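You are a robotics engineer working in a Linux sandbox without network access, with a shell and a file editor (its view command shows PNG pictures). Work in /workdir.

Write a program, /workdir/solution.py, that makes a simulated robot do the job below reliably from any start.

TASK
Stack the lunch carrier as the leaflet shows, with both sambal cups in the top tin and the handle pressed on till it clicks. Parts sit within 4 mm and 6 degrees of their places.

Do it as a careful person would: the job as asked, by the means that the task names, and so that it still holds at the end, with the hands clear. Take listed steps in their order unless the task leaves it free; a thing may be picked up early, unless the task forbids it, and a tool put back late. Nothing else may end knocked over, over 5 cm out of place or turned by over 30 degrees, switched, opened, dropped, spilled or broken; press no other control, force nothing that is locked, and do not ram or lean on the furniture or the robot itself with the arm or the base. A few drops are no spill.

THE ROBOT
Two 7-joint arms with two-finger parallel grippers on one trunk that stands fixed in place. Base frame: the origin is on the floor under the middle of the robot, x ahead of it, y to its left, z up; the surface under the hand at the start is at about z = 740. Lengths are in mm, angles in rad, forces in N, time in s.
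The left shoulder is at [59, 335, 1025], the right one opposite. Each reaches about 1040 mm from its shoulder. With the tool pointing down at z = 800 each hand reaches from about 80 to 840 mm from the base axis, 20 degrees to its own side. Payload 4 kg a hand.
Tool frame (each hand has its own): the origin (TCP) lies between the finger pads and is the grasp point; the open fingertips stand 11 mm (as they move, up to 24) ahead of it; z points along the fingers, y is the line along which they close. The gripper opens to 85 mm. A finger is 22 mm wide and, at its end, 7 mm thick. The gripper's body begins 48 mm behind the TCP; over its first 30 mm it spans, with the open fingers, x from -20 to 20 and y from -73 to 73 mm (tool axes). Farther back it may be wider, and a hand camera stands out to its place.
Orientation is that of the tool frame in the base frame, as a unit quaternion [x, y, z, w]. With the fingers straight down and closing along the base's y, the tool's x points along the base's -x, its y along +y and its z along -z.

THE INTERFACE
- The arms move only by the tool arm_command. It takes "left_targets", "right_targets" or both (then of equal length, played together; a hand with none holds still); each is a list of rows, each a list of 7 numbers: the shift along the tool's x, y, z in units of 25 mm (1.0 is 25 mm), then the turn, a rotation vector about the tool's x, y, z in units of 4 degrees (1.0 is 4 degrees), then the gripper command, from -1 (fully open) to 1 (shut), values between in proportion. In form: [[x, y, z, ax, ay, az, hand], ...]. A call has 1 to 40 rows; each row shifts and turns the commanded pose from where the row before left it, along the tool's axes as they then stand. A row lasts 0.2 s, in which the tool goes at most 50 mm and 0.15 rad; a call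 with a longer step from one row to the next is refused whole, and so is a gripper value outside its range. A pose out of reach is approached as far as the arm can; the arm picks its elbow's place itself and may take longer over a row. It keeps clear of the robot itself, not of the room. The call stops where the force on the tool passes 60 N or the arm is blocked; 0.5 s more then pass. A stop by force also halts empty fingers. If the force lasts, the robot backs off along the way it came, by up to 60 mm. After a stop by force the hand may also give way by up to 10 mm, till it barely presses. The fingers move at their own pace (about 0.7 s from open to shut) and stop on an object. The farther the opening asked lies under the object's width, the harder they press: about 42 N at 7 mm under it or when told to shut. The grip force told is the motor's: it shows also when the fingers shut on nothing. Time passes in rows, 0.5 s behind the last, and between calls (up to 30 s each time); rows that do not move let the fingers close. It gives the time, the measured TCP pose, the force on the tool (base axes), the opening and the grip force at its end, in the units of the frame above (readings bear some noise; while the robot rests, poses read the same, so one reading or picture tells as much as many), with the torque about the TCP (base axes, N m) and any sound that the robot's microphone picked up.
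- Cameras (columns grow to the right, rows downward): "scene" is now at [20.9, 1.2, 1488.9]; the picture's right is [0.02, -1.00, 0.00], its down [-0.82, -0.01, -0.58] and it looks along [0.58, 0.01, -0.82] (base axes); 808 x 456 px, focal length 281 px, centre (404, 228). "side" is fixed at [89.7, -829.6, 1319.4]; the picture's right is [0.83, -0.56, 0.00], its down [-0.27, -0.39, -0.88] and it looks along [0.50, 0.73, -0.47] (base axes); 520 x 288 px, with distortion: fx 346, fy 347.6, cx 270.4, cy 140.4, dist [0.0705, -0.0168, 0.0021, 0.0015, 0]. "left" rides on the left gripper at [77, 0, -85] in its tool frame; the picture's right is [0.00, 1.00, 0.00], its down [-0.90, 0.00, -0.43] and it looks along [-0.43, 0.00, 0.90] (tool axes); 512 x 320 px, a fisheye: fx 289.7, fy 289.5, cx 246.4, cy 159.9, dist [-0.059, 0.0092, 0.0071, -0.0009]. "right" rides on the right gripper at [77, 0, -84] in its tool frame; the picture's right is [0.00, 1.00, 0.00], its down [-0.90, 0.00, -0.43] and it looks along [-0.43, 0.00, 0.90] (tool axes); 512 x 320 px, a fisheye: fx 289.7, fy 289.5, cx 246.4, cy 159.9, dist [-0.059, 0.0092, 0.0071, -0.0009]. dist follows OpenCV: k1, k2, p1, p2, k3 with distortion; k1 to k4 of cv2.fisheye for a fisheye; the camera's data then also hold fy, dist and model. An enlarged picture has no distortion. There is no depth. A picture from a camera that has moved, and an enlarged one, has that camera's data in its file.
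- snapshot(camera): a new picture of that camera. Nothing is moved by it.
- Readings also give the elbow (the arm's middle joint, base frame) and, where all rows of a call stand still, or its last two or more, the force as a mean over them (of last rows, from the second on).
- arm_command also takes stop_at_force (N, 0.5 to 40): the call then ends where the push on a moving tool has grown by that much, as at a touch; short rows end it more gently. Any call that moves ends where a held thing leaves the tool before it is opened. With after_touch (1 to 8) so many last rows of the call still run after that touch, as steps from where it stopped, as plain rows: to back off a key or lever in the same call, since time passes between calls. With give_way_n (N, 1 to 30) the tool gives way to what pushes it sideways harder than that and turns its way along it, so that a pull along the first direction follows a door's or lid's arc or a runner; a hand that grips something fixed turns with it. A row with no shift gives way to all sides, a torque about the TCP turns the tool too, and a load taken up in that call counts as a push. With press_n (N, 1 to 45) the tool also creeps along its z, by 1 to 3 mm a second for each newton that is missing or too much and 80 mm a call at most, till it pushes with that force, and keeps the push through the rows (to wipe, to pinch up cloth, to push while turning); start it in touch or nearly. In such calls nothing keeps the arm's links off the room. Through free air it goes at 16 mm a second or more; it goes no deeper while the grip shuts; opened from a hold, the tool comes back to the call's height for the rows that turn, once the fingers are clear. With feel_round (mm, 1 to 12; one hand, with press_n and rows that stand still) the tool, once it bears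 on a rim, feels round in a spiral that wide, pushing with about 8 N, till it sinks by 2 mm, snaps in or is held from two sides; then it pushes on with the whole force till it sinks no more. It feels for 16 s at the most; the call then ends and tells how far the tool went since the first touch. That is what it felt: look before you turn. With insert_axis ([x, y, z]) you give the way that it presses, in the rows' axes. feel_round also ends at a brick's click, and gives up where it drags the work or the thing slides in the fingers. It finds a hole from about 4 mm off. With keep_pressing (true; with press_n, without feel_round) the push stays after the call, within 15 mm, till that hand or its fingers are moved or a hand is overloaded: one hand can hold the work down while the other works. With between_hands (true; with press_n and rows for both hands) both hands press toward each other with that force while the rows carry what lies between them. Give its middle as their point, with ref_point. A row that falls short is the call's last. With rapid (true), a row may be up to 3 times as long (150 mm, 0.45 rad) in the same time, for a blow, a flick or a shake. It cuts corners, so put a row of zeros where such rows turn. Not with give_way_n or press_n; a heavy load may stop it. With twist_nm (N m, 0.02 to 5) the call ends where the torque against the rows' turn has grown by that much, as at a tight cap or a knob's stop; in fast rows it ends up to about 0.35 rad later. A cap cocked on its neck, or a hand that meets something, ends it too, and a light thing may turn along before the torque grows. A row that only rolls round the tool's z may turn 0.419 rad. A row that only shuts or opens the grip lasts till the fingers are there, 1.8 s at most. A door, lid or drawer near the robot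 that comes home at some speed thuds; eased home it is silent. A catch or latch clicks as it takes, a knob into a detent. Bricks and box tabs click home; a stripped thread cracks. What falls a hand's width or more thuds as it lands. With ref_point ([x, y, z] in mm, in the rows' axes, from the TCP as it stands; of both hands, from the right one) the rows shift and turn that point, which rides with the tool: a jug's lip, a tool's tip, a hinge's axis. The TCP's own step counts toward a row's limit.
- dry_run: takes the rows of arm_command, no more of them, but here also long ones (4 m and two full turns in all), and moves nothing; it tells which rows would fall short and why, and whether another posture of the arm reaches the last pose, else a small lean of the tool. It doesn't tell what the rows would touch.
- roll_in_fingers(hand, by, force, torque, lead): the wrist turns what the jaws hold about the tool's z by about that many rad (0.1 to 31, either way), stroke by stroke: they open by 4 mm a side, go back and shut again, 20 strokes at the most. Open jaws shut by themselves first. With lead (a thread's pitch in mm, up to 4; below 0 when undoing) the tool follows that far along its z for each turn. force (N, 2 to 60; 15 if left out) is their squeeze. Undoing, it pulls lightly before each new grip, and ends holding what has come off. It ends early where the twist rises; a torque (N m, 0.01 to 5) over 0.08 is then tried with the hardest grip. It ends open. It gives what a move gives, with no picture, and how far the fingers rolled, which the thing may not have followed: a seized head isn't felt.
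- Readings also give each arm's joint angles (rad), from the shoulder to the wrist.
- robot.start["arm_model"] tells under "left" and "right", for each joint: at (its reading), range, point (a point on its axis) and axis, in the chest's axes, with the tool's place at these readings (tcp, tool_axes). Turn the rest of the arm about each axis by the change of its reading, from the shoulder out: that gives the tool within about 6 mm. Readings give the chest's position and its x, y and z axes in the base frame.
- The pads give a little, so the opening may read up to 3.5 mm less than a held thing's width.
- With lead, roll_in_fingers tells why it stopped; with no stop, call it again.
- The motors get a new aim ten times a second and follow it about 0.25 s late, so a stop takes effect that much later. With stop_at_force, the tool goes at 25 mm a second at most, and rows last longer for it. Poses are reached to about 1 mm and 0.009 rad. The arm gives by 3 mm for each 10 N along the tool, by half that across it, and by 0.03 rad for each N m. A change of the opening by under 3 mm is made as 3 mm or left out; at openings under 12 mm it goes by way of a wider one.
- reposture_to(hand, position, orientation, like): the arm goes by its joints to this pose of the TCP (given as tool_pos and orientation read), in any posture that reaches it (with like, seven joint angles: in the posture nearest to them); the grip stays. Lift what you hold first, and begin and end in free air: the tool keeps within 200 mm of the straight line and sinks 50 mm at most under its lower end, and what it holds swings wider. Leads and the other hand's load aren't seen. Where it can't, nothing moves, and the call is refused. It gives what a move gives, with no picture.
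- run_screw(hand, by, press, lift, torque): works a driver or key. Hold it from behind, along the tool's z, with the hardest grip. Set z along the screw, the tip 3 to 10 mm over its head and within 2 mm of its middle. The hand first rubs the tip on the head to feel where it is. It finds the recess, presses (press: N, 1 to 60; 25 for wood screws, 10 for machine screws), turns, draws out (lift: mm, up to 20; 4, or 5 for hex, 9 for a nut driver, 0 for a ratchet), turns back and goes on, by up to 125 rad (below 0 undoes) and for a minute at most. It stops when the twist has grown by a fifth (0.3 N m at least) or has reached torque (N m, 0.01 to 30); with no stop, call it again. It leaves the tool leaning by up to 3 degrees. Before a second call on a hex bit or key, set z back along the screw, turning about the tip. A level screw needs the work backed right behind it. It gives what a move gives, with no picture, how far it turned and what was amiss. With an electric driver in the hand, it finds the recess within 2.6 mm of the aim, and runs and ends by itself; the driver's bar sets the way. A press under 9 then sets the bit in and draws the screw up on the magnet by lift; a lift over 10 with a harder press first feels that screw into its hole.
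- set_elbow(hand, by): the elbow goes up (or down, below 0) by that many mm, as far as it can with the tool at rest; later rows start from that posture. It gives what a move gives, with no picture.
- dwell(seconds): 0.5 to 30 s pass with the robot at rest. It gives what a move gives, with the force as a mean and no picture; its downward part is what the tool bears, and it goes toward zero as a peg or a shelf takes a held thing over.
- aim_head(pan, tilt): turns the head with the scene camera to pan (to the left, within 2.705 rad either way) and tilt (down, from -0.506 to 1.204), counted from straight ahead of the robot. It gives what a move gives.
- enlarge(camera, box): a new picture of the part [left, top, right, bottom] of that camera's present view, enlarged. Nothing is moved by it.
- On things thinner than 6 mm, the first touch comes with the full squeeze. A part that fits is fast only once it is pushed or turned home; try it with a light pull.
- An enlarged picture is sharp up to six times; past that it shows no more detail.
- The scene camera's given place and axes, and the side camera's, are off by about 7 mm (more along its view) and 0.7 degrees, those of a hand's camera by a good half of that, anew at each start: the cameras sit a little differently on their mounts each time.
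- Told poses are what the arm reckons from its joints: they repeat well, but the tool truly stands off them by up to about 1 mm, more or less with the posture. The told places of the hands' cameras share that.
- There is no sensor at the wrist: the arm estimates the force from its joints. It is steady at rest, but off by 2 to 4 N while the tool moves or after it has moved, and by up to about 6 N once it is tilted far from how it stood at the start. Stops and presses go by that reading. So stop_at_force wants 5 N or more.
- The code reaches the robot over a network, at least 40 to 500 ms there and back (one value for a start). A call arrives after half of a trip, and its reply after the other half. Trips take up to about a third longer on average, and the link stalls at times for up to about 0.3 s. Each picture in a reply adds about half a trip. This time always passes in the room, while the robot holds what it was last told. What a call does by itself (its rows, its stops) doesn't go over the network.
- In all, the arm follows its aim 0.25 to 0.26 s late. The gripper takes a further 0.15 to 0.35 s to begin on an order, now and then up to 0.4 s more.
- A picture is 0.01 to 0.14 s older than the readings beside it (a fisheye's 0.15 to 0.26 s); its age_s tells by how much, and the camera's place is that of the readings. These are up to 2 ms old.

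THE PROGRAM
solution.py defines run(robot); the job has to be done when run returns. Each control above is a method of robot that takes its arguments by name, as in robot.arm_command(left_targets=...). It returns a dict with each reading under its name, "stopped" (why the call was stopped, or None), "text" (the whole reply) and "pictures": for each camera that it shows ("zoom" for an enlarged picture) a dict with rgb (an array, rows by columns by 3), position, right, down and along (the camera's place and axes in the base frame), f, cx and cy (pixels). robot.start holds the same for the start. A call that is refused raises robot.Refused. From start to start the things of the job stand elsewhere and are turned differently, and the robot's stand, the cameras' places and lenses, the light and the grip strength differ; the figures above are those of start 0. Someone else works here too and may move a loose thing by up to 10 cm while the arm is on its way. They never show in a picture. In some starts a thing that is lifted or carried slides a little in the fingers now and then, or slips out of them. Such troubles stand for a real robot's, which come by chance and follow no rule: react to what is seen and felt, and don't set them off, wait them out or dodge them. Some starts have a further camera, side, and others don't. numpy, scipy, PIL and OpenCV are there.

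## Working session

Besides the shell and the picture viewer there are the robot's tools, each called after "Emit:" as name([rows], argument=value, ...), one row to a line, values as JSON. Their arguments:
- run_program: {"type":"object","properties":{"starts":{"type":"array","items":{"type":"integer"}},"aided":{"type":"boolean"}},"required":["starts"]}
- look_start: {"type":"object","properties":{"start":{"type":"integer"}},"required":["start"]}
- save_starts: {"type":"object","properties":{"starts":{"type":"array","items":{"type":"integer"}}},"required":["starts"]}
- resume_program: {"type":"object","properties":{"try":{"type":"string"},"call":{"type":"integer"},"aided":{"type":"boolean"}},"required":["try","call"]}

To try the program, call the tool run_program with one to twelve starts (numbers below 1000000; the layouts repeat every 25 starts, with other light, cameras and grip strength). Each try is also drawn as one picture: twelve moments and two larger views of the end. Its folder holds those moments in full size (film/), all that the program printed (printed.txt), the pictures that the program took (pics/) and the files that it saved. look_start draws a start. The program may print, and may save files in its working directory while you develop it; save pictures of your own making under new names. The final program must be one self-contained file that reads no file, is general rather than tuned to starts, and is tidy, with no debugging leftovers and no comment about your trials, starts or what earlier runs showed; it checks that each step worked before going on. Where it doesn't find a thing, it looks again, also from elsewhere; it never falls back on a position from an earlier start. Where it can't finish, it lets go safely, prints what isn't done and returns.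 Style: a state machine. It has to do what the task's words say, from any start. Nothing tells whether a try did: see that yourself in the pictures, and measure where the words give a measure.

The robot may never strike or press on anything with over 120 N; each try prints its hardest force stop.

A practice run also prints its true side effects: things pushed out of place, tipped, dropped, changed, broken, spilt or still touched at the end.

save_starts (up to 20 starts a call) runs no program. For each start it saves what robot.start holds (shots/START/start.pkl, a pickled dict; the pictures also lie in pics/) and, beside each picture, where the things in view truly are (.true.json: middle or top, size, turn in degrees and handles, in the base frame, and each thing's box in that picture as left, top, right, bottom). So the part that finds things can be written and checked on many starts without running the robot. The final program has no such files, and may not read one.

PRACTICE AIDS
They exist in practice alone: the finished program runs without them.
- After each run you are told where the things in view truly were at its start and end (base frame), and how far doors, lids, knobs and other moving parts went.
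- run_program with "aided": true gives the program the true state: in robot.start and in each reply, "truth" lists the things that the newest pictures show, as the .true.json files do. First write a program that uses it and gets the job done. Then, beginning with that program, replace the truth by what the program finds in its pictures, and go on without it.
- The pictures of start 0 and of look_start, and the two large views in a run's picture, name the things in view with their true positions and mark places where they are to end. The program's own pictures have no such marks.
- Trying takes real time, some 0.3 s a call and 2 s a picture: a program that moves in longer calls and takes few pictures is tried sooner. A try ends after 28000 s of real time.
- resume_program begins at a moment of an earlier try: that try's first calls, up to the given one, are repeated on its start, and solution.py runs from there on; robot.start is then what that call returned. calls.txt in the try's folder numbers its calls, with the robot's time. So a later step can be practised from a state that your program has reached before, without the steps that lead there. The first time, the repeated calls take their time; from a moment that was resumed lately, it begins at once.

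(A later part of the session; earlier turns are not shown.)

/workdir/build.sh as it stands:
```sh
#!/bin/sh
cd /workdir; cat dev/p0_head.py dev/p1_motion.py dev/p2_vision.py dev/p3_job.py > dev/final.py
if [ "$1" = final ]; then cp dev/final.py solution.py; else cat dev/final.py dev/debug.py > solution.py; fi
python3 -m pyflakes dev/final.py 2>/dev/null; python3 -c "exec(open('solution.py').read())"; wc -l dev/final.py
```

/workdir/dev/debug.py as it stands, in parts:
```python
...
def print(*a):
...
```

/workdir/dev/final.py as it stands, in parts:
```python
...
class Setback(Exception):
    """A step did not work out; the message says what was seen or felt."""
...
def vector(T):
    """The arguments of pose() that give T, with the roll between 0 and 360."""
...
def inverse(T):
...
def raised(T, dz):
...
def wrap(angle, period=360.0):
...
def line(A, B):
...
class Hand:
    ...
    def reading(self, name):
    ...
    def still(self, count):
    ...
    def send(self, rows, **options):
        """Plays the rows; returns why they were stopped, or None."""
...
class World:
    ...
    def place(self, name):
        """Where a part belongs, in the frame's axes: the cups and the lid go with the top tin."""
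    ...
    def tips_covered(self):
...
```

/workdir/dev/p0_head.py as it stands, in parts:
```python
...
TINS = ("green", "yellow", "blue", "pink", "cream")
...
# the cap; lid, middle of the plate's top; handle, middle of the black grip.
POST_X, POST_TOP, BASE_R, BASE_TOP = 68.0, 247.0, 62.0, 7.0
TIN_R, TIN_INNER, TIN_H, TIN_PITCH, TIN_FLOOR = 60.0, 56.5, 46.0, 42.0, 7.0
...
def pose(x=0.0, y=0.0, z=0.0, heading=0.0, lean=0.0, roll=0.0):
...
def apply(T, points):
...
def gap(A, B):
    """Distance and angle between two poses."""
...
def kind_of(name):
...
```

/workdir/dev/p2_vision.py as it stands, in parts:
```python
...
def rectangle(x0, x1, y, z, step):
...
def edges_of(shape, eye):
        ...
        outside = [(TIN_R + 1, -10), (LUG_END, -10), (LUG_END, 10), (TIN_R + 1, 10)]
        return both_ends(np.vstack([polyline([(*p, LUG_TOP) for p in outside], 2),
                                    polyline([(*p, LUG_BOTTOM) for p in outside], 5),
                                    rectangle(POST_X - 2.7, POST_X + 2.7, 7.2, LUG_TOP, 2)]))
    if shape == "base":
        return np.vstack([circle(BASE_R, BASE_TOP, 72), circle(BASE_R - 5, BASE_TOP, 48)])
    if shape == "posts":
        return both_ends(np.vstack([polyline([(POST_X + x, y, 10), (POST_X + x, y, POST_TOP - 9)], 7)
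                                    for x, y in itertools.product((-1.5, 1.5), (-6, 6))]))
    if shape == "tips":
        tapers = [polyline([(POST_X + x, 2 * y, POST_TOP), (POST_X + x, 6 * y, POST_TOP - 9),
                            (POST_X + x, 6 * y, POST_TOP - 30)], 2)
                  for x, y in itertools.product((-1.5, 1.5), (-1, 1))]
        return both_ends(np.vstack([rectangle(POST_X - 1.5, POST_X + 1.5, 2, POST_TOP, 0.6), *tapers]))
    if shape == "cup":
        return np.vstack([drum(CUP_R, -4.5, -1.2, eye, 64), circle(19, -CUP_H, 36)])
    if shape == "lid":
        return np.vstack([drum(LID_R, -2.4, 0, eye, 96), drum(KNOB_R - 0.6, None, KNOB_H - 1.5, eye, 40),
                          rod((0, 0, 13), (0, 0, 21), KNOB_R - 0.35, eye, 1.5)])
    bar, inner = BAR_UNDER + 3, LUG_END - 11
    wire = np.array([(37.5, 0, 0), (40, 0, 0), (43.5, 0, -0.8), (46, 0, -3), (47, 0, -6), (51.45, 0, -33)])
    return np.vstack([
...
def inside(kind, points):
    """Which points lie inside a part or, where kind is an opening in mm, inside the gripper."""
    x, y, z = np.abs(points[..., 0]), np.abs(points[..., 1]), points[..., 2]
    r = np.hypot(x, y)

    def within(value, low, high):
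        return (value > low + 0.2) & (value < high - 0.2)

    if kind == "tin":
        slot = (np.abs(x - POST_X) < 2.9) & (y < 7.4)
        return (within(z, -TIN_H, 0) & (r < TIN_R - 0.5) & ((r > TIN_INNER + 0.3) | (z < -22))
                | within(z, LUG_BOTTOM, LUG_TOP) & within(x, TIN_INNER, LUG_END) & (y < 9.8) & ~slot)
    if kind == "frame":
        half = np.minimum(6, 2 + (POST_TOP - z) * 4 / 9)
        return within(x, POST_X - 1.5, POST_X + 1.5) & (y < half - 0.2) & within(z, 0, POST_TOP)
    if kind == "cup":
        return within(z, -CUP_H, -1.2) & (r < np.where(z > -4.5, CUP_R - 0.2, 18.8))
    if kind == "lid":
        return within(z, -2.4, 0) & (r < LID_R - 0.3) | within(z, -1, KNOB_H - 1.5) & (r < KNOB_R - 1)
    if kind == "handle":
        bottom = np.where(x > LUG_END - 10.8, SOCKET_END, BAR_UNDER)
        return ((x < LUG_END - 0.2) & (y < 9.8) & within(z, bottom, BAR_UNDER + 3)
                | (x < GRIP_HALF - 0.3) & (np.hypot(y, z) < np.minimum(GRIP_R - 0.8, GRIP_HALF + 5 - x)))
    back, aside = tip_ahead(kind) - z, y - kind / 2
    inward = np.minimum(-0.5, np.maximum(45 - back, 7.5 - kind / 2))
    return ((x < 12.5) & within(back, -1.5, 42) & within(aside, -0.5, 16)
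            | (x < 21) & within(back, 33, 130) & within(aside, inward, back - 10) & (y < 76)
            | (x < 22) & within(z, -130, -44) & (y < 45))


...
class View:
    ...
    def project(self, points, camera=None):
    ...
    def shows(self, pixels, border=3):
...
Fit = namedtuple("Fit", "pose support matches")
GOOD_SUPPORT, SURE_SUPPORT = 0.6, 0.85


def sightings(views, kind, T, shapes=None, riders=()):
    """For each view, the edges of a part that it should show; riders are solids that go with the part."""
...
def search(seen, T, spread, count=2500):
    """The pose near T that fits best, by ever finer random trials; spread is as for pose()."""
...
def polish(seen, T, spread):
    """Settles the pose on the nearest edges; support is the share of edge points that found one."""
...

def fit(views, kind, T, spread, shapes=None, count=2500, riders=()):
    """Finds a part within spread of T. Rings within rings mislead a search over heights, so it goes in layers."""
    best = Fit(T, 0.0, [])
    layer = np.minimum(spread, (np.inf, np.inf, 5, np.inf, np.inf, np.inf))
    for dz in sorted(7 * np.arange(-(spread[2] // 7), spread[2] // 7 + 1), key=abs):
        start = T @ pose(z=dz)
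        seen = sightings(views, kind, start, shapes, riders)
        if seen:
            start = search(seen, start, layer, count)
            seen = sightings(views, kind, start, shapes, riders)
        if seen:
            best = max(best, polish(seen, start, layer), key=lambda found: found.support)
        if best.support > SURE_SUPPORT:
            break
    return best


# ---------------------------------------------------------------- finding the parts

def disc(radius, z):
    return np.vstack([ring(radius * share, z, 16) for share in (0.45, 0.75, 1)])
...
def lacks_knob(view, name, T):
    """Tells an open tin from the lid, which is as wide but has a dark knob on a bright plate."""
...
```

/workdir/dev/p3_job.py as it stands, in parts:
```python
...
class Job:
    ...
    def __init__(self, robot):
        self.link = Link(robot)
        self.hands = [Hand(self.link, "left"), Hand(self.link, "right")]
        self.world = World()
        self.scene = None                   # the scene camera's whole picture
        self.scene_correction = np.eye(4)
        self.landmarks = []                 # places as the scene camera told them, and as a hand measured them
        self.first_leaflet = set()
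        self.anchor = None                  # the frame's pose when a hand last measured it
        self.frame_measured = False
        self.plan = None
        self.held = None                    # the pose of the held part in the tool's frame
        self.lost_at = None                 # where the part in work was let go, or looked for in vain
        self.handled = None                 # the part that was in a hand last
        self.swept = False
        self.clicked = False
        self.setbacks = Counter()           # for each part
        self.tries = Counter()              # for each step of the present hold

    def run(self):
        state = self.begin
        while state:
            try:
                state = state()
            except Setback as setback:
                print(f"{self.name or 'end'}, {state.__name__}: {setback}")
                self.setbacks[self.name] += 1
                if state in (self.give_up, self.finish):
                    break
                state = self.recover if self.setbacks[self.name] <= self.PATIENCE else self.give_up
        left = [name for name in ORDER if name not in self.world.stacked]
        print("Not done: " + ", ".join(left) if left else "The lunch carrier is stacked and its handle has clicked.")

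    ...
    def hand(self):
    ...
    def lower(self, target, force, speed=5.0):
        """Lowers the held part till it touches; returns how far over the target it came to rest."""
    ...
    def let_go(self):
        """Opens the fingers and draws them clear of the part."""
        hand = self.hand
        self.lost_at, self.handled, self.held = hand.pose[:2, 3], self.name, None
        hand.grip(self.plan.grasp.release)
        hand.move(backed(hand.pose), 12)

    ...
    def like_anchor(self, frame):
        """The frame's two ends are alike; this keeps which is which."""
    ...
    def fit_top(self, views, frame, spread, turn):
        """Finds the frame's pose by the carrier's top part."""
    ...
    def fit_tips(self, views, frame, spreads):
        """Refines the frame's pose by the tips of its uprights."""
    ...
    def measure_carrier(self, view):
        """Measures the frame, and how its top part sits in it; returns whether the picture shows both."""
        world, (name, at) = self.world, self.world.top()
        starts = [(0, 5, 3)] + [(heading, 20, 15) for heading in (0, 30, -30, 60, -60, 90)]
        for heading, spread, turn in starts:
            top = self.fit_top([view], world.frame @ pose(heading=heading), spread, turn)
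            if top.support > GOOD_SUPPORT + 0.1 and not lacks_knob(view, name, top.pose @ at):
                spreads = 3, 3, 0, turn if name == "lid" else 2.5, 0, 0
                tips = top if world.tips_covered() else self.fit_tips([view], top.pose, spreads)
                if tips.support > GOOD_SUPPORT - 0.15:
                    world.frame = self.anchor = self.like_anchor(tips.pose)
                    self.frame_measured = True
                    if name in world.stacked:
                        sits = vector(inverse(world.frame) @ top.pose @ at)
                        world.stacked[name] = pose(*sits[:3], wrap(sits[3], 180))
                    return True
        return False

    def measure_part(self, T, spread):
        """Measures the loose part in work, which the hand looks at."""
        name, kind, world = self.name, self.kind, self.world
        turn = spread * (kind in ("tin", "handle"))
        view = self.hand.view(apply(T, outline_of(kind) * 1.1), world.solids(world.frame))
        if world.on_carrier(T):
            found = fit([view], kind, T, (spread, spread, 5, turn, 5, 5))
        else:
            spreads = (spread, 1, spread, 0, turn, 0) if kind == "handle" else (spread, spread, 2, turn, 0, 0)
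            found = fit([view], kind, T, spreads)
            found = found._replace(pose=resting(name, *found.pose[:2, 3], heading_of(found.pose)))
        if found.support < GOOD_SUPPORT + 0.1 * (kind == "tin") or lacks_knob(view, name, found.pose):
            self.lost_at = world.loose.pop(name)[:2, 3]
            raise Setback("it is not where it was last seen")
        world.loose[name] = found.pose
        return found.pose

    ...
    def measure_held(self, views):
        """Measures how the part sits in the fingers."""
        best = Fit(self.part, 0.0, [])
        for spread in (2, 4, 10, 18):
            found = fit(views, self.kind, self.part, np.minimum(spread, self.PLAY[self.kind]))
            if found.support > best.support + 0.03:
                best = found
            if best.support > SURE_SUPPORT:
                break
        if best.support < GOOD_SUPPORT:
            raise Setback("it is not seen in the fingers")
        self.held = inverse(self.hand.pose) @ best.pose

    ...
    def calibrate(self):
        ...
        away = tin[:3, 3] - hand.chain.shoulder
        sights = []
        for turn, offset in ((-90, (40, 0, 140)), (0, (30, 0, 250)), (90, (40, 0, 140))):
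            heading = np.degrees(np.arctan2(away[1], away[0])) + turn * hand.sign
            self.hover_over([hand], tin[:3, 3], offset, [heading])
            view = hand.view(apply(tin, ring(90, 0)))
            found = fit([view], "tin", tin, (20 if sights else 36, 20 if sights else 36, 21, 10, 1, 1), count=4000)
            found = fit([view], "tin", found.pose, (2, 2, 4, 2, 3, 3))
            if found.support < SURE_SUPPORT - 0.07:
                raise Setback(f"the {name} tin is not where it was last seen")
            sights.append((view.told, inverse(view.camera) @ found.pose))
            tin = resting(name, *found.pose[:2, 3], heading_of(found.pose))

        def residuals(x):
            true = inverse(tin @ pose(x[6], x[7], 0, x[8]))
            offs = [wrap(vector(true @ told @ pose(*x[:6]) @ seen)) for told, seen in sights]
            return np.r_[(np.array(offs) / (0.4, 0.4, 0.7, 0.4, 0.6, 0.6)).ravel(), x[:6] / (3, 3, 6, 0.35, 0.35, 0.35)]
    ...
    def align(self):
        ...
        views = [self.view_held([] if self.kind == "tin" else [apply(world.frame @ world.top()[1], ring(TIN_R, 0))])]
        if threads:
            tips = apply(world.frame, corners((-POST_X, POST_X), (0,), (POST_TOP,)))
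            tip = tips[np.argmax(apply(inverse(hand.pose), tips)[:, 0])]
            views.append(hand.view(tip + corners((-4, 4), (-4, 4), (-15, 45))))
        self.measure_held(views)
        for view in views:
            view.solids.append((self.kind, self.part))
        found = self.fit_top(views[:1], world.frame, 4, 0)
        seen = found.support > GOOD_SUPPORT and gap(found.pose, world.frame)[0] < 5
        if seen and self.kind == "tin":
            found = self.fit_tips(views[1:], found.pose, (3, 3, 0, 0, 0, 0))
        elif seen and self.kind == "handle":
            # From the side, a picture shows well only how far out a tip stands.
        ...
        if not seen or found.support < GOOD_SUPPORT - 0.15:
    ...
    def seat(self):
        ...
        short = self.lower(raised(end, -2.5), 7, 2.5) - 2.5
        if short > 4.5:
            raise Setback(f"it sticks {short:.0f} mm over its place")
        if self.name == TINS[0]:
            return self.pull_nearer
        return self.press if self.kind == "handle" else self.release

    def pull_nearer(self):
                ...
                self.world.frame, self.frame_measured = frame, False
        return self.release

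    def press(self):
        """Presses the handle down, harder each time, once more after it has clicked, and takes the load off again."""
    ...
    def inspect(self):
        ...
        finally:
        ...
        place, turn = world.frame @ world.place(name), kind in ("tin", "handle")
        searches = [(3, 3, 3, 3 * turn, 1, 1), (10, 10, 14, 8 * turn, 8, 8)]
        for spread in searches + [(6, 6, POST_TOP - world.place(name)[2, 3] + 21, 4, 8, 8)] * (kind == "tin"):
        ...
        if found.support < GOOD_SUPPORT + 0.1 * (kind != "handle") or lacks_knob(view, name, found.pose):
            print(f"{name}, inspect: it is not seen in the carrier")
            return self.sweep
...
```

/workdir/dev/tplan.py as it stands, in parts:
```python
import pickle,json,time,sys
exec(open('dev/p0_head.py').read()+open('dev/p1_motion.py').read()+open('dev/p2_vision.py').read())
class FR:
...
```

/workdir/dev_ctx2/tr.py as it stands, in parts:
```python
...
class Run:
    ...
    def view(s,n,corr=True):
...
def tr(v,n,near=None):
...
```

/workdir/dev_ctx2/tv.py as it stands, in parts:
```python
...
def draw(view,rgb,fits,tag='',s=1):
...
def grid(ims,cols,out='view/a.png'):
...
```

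```bash
cd /workdir && python3 - <<'E'
p='dev/p2_vision.py'; s=open(p).read()
print(s.count('1.5'))
s=s.replace("for x, y in itertools.product((-1.5, 1.5), (-6, 6))]))","for x, y in itertools.product((-POST_HALF, POST_HALF), (-6, 6))]))")
s=s.replace("for x, y in itertools.product((-1.5, 1.5), (-1, 1))]","for x, y in itertools.product((-POST_HALF, POST_HALF), (-1, 1))]")
s=s.replace("rectangle(POST_X - 1.5, POST_X + 1.5, 2, POST_TOP, 0.6)","rectangle(POST_X - POST_HALF, POST_X + POST_HALF, 2, POST_TOP, 0.6)")
s=s.replace("within(x, POST_X - 1.5, POST_X + 1.5) & (y","within(x - POST_X, -POST_HALF, POST_HALF) & (y")
open(p,'w').write(s)
p='dev/p0_head.py'; s=open(p).read()
s=s.replace("POST_X, POST_TOP, BASE_R, BASE_TOP = 68.0, 247.0, 62.0, 7.0","POST_X, POST_HALF, POST_TOP, BASE_R, BASE_TOP = 68.0, 1.05, 247.0, 62.0, 7.0")
open(p,'w').write(s)
E
cat > dev/t19.py <<'E'
exec(open('dev/tr.py').read())
ims=[]
for d in ('012_start3','012_start7','012_start16','012_start21','012_start11','012_start10'):
    R=Run('runs/'+d); out=d[4:]; W=[]
    for l in open(R.d+'/printed.txt'):
        if l[0]=='[': st=l.split()[-1]
        m=re.search(r'fit#(\d+) frame s3 ',l)
        if m:
            v=R.view(int(m[1])); F=tr(v,'frame')
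            v.solids+=[(kind_of(k),T) for k,T in map(truth_pose,v.truth) if k in TINS+('lid','handle') and T[2,3]>790 and (T[2,3]<990 or gap(T,v.tool)[0]<150)]
            sp=(3,3,0,0 if st=='align' else 2.5,0,0)
            f=fit([v],'frame',F,sp,['tips'],1200); out+=f' {st[0]}{f.support*100:.0f}'
            if f.support<0.7:
                im=draw(v,v.rgb,[f],'',3); out+=f'(#{m[1]})'
                for tip in apply(f.pose,[(68,0,237),(-68,0,237)]):
                    if v.shows(v.project(tip)):
                        x,y=(v.project(tip)*3).astype(int); ims.append(np.pad(im,((150,150),(150,150),(0,0)))[y:y+300,x:x+300])
            W.append(fit([v],'frame',F@pose(9,-12),sp,['tips'],1200).support)
    print(out,'wrong',np.sort(W)[-4:].round(2),flush=True)
grid(ims[:10],5)
E
python3 dev/t19.py
```

```text
18
start3 m78 m69(#43) m77 a90 i58(#89) a99 i70(#116) a93 i68(#144) a93 i70 a99 i80 i80 i74 i81 i82 wrong [0.31 0.34 0.49 0.5 ]
start7 m82 a100 i89 a90 i84 a94 i86 a96 i83 a77 i75 i82 i76 i77 wrong [0.44 0.45 0.47 0.83]
start16 m91 a100 i94 a100 i85 a100 i75 a100 i91 a89 i91 i70(#191) i82 i90 wrong [0.35 0.43 0.43 0.58]
start21 m70(#27) a100 i95 a94 i83 a100 i75 a99 i79 a99 i82 i89 i84 i86 wrong [0.25 0.28 0.29 0.34]
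start11 m93 a100 i90 a100 i76 a99 i86 a94 i85 a99 i87 i68(#196) i83 i84 wrong [0.48 0.49 0.56 0.67]
start10 m81 a100 i87 a97 a97 i91 a96 i88 a94 i87 a100 i89 i88 i77 i88 wrong [0.23 0.29 0.34 0.43]
```

View /workdir/view/a.png

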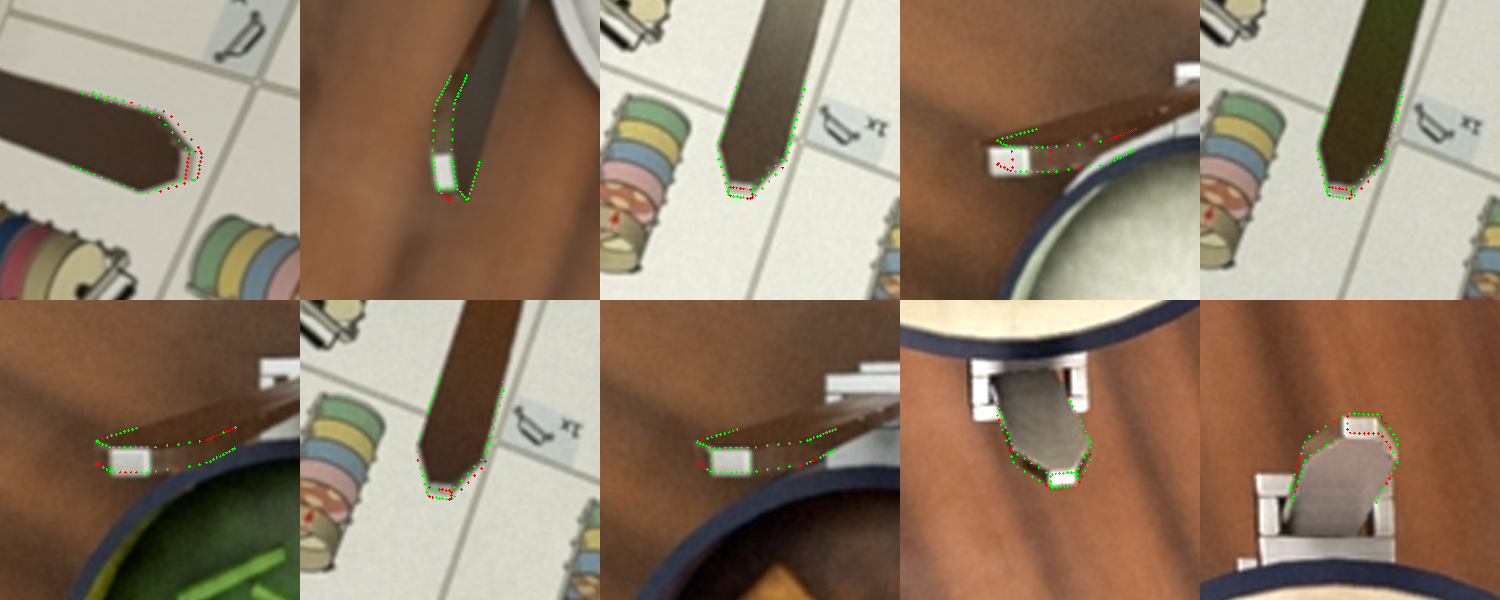

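```bash
cd /workdir && python3 - <<'E'
def rep(a,b):
    global s
    assert s.count(a)==1,a
    s=s.replace(a,b)
p='dev/p2_vision.py'; s=open(p).read()
rep('''GOOD_SUPPORT, SURE_SUPPORT = 0.6, 0.85
''','''# The support that a hand's picture has to give each kind of part, and that which leaves no doubt.
ENOUGH = {"tin": 0.7, "frame": 0.55, "cup": 0.65, "lid": 0.52, "handle": 0.6}
SURE = 0.85
''')
rep("if best.support > SURE_SUPPORT:","if best.support > SURE:")
rep('''def fit(views,''','''def best_fit(fits, good=SURE):
    """The first of these fits that is good, else the best; a later one has to be clearly better."""
    best = None
    for found in fits:
        if best is None or found.support > best.support + 0.03:
            best = found
        if best.support > good:
            break
    return best


def fit(views,''')
a=s.index('    best = Fit(T, 0.0, [])\n    layer'); b=s.index('\n\n# ---------------------------------------------------------------- finding the parts')
s=s[:a]+'''    layer = np.minimum(spread, (np.inf, np.inf, 5, np.inf, np.inf, np.inf))

    def fit_from(start):
        seen = sightings(views, kind, start, shapes, riders)
        if seen:
            start = search(seen, start, layer, count)
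            seen = sightings(views, kind, start, shapes, riders)
        return polish(seen, start, layer) if seen else Fit(T, 0.0, [])

    return best_fit(fit_from(T @ pose(z=dz)) for dz in sorted(7 * np.arange(-(spread[2] // 7), spread[2] // 7 + 1), key=abs))
'''+s[b:]
open(p,'w').write(s)

p='dev/p3_job.py'; s=open(p).read()
a=s.index('        starts = [(0, 5, 3)]'); b=s.index('    def measure_part(')
s=s[:a]+'''        best = Fit(None, 0.5, [])
        for heading, spread, turn in [(0, 5, 3)] + [(heading, 20, 15) for heading in (0, 30, -30, 60, -60, 90)]:
            top = self.fit_top([view], world.frame @ pose(heading=heading), spread, turn)
            if top.support > ENOUGH[kind_of(name)] and not lacks_knob(view, name, top.pose @ at):
                spreads = 3, 3, 1.5, turn if name == "lid" else 2.5, 0, 0
                tips = top if world.tips_covered() else self.fit_tips([view], top.pose, spreads)
                if tips.support > best.support:
                    best, top_pose = tips, top.pose @ at
                if best.support > 0.68:
                    break
        if best.pose is None:
            return False
        world.frame = self.anchor = self.like_anchor(best.pose)
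        self.frame_measured = True
        if name in world.stacked:
            sits = vector(inverse(world.frame) @ top_pose)
            world.stacked[name] = pose(*sits[:3], wrap(sits[3], 180))
        return True

'''+s[b:]
rep('''if found.support < GOOD_SUPPORT + 0.1 * (kind == "tin") or lacks_knob''','''if found.support < ENOUGH[kind] or lacks_knob''')
a=s.index('        best = Fit(self.part, 0.0, [])'); b=s.index('''            raise Setback("it is not seen in the fingers")''')
s=s[:a]+'''        best = best_fit(fit(views, self.kind, self.part, np.minimum(spread, self.PLAY[self.kind]))
                        for spread in (2, 4, 10, 18))
        if best.support < ENOUGH[self.kind]:
'''+s[b:]
rep("if found.support < SURE_SUPPORT - 0.07:","if found.support < SURE - 0.07:")
a=s.index('        found = self.fit_top(views[:1], world.frame, 4, 0)'); b=s.index('''            self.frame_measured = False
            raise Setback("the carrier is not where it was last seen")
        world.frame = found.pose''')
s=s[:a]+'''        found = best_fit((self.fit_top(views[:1], world.frame, spread, 0) for spread in (4, 14)), 0.75)
        seen = found.support > 0.5 and gap(found.pose, world.frame)[0] < 5
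        if seen and self.kind == "tin":
            found = self.fit_tips(views[1:], found.pose, (3, 3, 0, 0, 0, 0))
        elif seen and self.kind == "handle":
            # From the side, a picture shows well only how far out a tip stands.
            found = self.fit_tips(views[1:], world.frame, (4, 0.7, 3, 0, 0, 0))
        if not seen or found.support < 0.5:
'''+s[b:].replace('            self.frame_measured = False\n','',1)
rep('''                state = self.recover if''','''                self.frame_measured &= state not in (self.align, self.thread, self.seat)
                state = self.recover if''')
rep('''        if short > 4.5:
            raise Setback(f"it sticks {short:.0f} mm over its place")
''','''        if short > 4.5:
            raise Setback(f"it sticks {short:.0f} mm over its place")
        if short < -1.8 and self.lower(raised(end, -8), 7, 2) < 2:
            raise Setback("it finds nothing to rest on")
''')
a=s.index('        hand = self.hand\n        self.link.heard = ""'); b=s.index('        return self.release\n\n    def release')
s=s[:a]+'''        hand, start = self.hand, self.hand.pose
        self.link.heard, depth = "", 9
        for _ in range(7):
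            last, pressed = "snap" in self.link.heard, raised(start, -depth)
            if hand.send(hand.rows(line(hand.pose, pressed), 3) + hand.still(3)):
                break
            force = hand.reading("contact_force")[2]
            hand.send(hand.rows(line(pressed, start), 3))
            if last or force > 52:
                break
            depth += 2 if force > 42 else 4
        self.clicked = self.clicked or "snap" in self.link.heard
'''+s[b:]
a=s.index('        searches = [(3, 3, 3'); b=s.index('            print(f"{name}, inspect: it is not seen')
s=s[:a]+'''        spreads = [(3, 3, 3, 3 * turn, 1, 1), (10, 10, 14, 8 * turn, 8, 8)]
        if kind == "tin":
            spreads.append((6, 6, POST_TOP - world.place(name)[2, 3] + 21, 4, 8, 8))
        found = best_fit((fit([view], kind, place, spread) for spread in spreads), ENOUGH[kind] + 0.07)
        if found.support < ENOUGH[kind] or lacks_knob(view, name, found.pose):
'''+s[b:]
open(p,'w').write(s)
E
grep -n "GOOD_SUPPORT\|SURE_SUPPORT" dev/p*.py; ./build.sh; python3 - <<'E'
import pickle,glob,numpy as np
for f in sorted(glob.glob('/workdir/runs/01[12]*/calls.pkl')):
    st,calls=pickle.load(open(f,'rb'))
    for i,(c,a,r) in enumerate(calls):
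        if 'snap' in str(r.get('heard')):
            rows=np.array(a.get('left_targets') or a.get('right_targets')); print(f[14:26],i+1,np.abs(np.cumsum(rows[:,1])).max()*25,r['heard'], [k for k in r if k not in ('pictures','truth')][-4:])
print(r['text'][:600])
E
```

```text
1730 dev/final.py
011_start0/c 329 22.92710385026874 snap ['chest position', 'chest axes', 'head pan, tilt', 'heard']
011_start19/ 378 13.955592911675582 snap ['chest position', 'chest axes', 'head pan, tilt', 'heard']
012_start10/ 283 13.947735575239562 snap ['chest position', 'chest axes', 'head pan, tilt', 'heard']
012_start11/ 304 18.896501694020344 snap ['chest position', 'chest axes', 'head pan, tilt', 'heard']
012_start16/ 323 18.932795338802975 snap ['chest position', 'chest axes', 'head pan, tilt', 'heard']
012_start21/ 264 13.948171701749517 snap ['chest position', 'chest axes', 'head pan, tilt', 'heard']
012_start3/c 317 13.950827320913502 snap ['chest position', 'chest axes', 'head pan, tilt', 'heard']
012_start7/c 297 13.908714473554598 snap ['chest position', 'chest axes', 'head pan, tilt', 'heard']
time: 631.8
left_tool_pos: [339.9, 500.0, 1120.3]
left_orientation: [-0.675, 0.738, 0.003, 0.001]
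left_contact_force: [-0.2, -0.2, 0.3]
left_torque: [0.02, -0.22, -0.23]
left_grip_width: 31.6
left_grip_force: 0.0
left_joint angles: [-0.311, 0.026, 0.241, 1.593, 0.0, 1.522, 2.211]
left_elbow: [70.0, 339.1, 1444.9]
right_tool_pos: [341.4, -500.0, 1119.7]
right_orientation: [0.675, 0.738, -0.001, 0.0]
right_contact_force: [-0.5, 1.2, -0.2]
right_torque: [-0.03, -0.13, 0.22]
right_grip_width: 84.8
right_grip_force: 0.0
right_joint angles: [-0.175, 0.028, 0.386, 1.597, -0.007, 1.52, 2.22]
right_elb
```

```bash
cd /workdir; cat build.sh; wc -l dev/*.py solution.py
```

```text
#!/bin/sh
cd /workdir; cat dev/p0_head.py dev/p1_motion.py dev/p2_vision.py dev/p3_job.py > dev/final.py
if [ "$1" = final ]; then cp dev/final.py solution.py; else cat dev/final.py dev/debug.py > solution.py; fi
python3 -m pyflakes dev/final.py 2>/dev/null; python3 -c "exec(open('solution.py').read())"; wc -l dev/final.py
    61 dev/debug.py
    14 dev/e1.py
    26 dev/e2.py
    20 dev/e3.py
    16 dev/e4.py
    19 dev/e5.py
  1730 dev/final.py
    37 dev/kin.py
    55 dev/lib0.py
    12 dev/mont.py
   136 dev/p0_head.py
   526 dev/p1_motion.py
   439 dev/p2_vision.py
   629 dev/p3_job.py
     9 dev/s1.py
     5 dev/s2.py
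    16 dev/s3.py
     8 dev/s4.py
    18 dev/s5.py
     7 dev/sec.py
     8 dev/showlog.py
    17 dev/stats.py
    21 dev/t1.py
    16 dev/t10.py
    14 dev/t11.py
    20 dev/t12.py
    18 dev/t13.py
    10 dev/t14.py
    18 dev/t15.py
    21 dev/t16.py
    12 dev/t17.py
    35 dev/t18.py
    20 dev/t19.py
    36 dev/t2.py
    16 dev/t3.py
     7 dev/t4.py
     7 dev/t5.py
    31 dev/t6.py
    42 dev/t7.py
    21 dev/t8.py
     8 dev/t9.py
    36 dev/tc.py
    17 dev/tf.py
    14 dev/tf2.py
     9 dev/tf3.py
    55 dev/tplan.py
    21 dev/tr.py
    31 dev/tv.py
    15 dev/tv1.py
    81 dev/x1.py
  1791 solution.py
  6251 total
```

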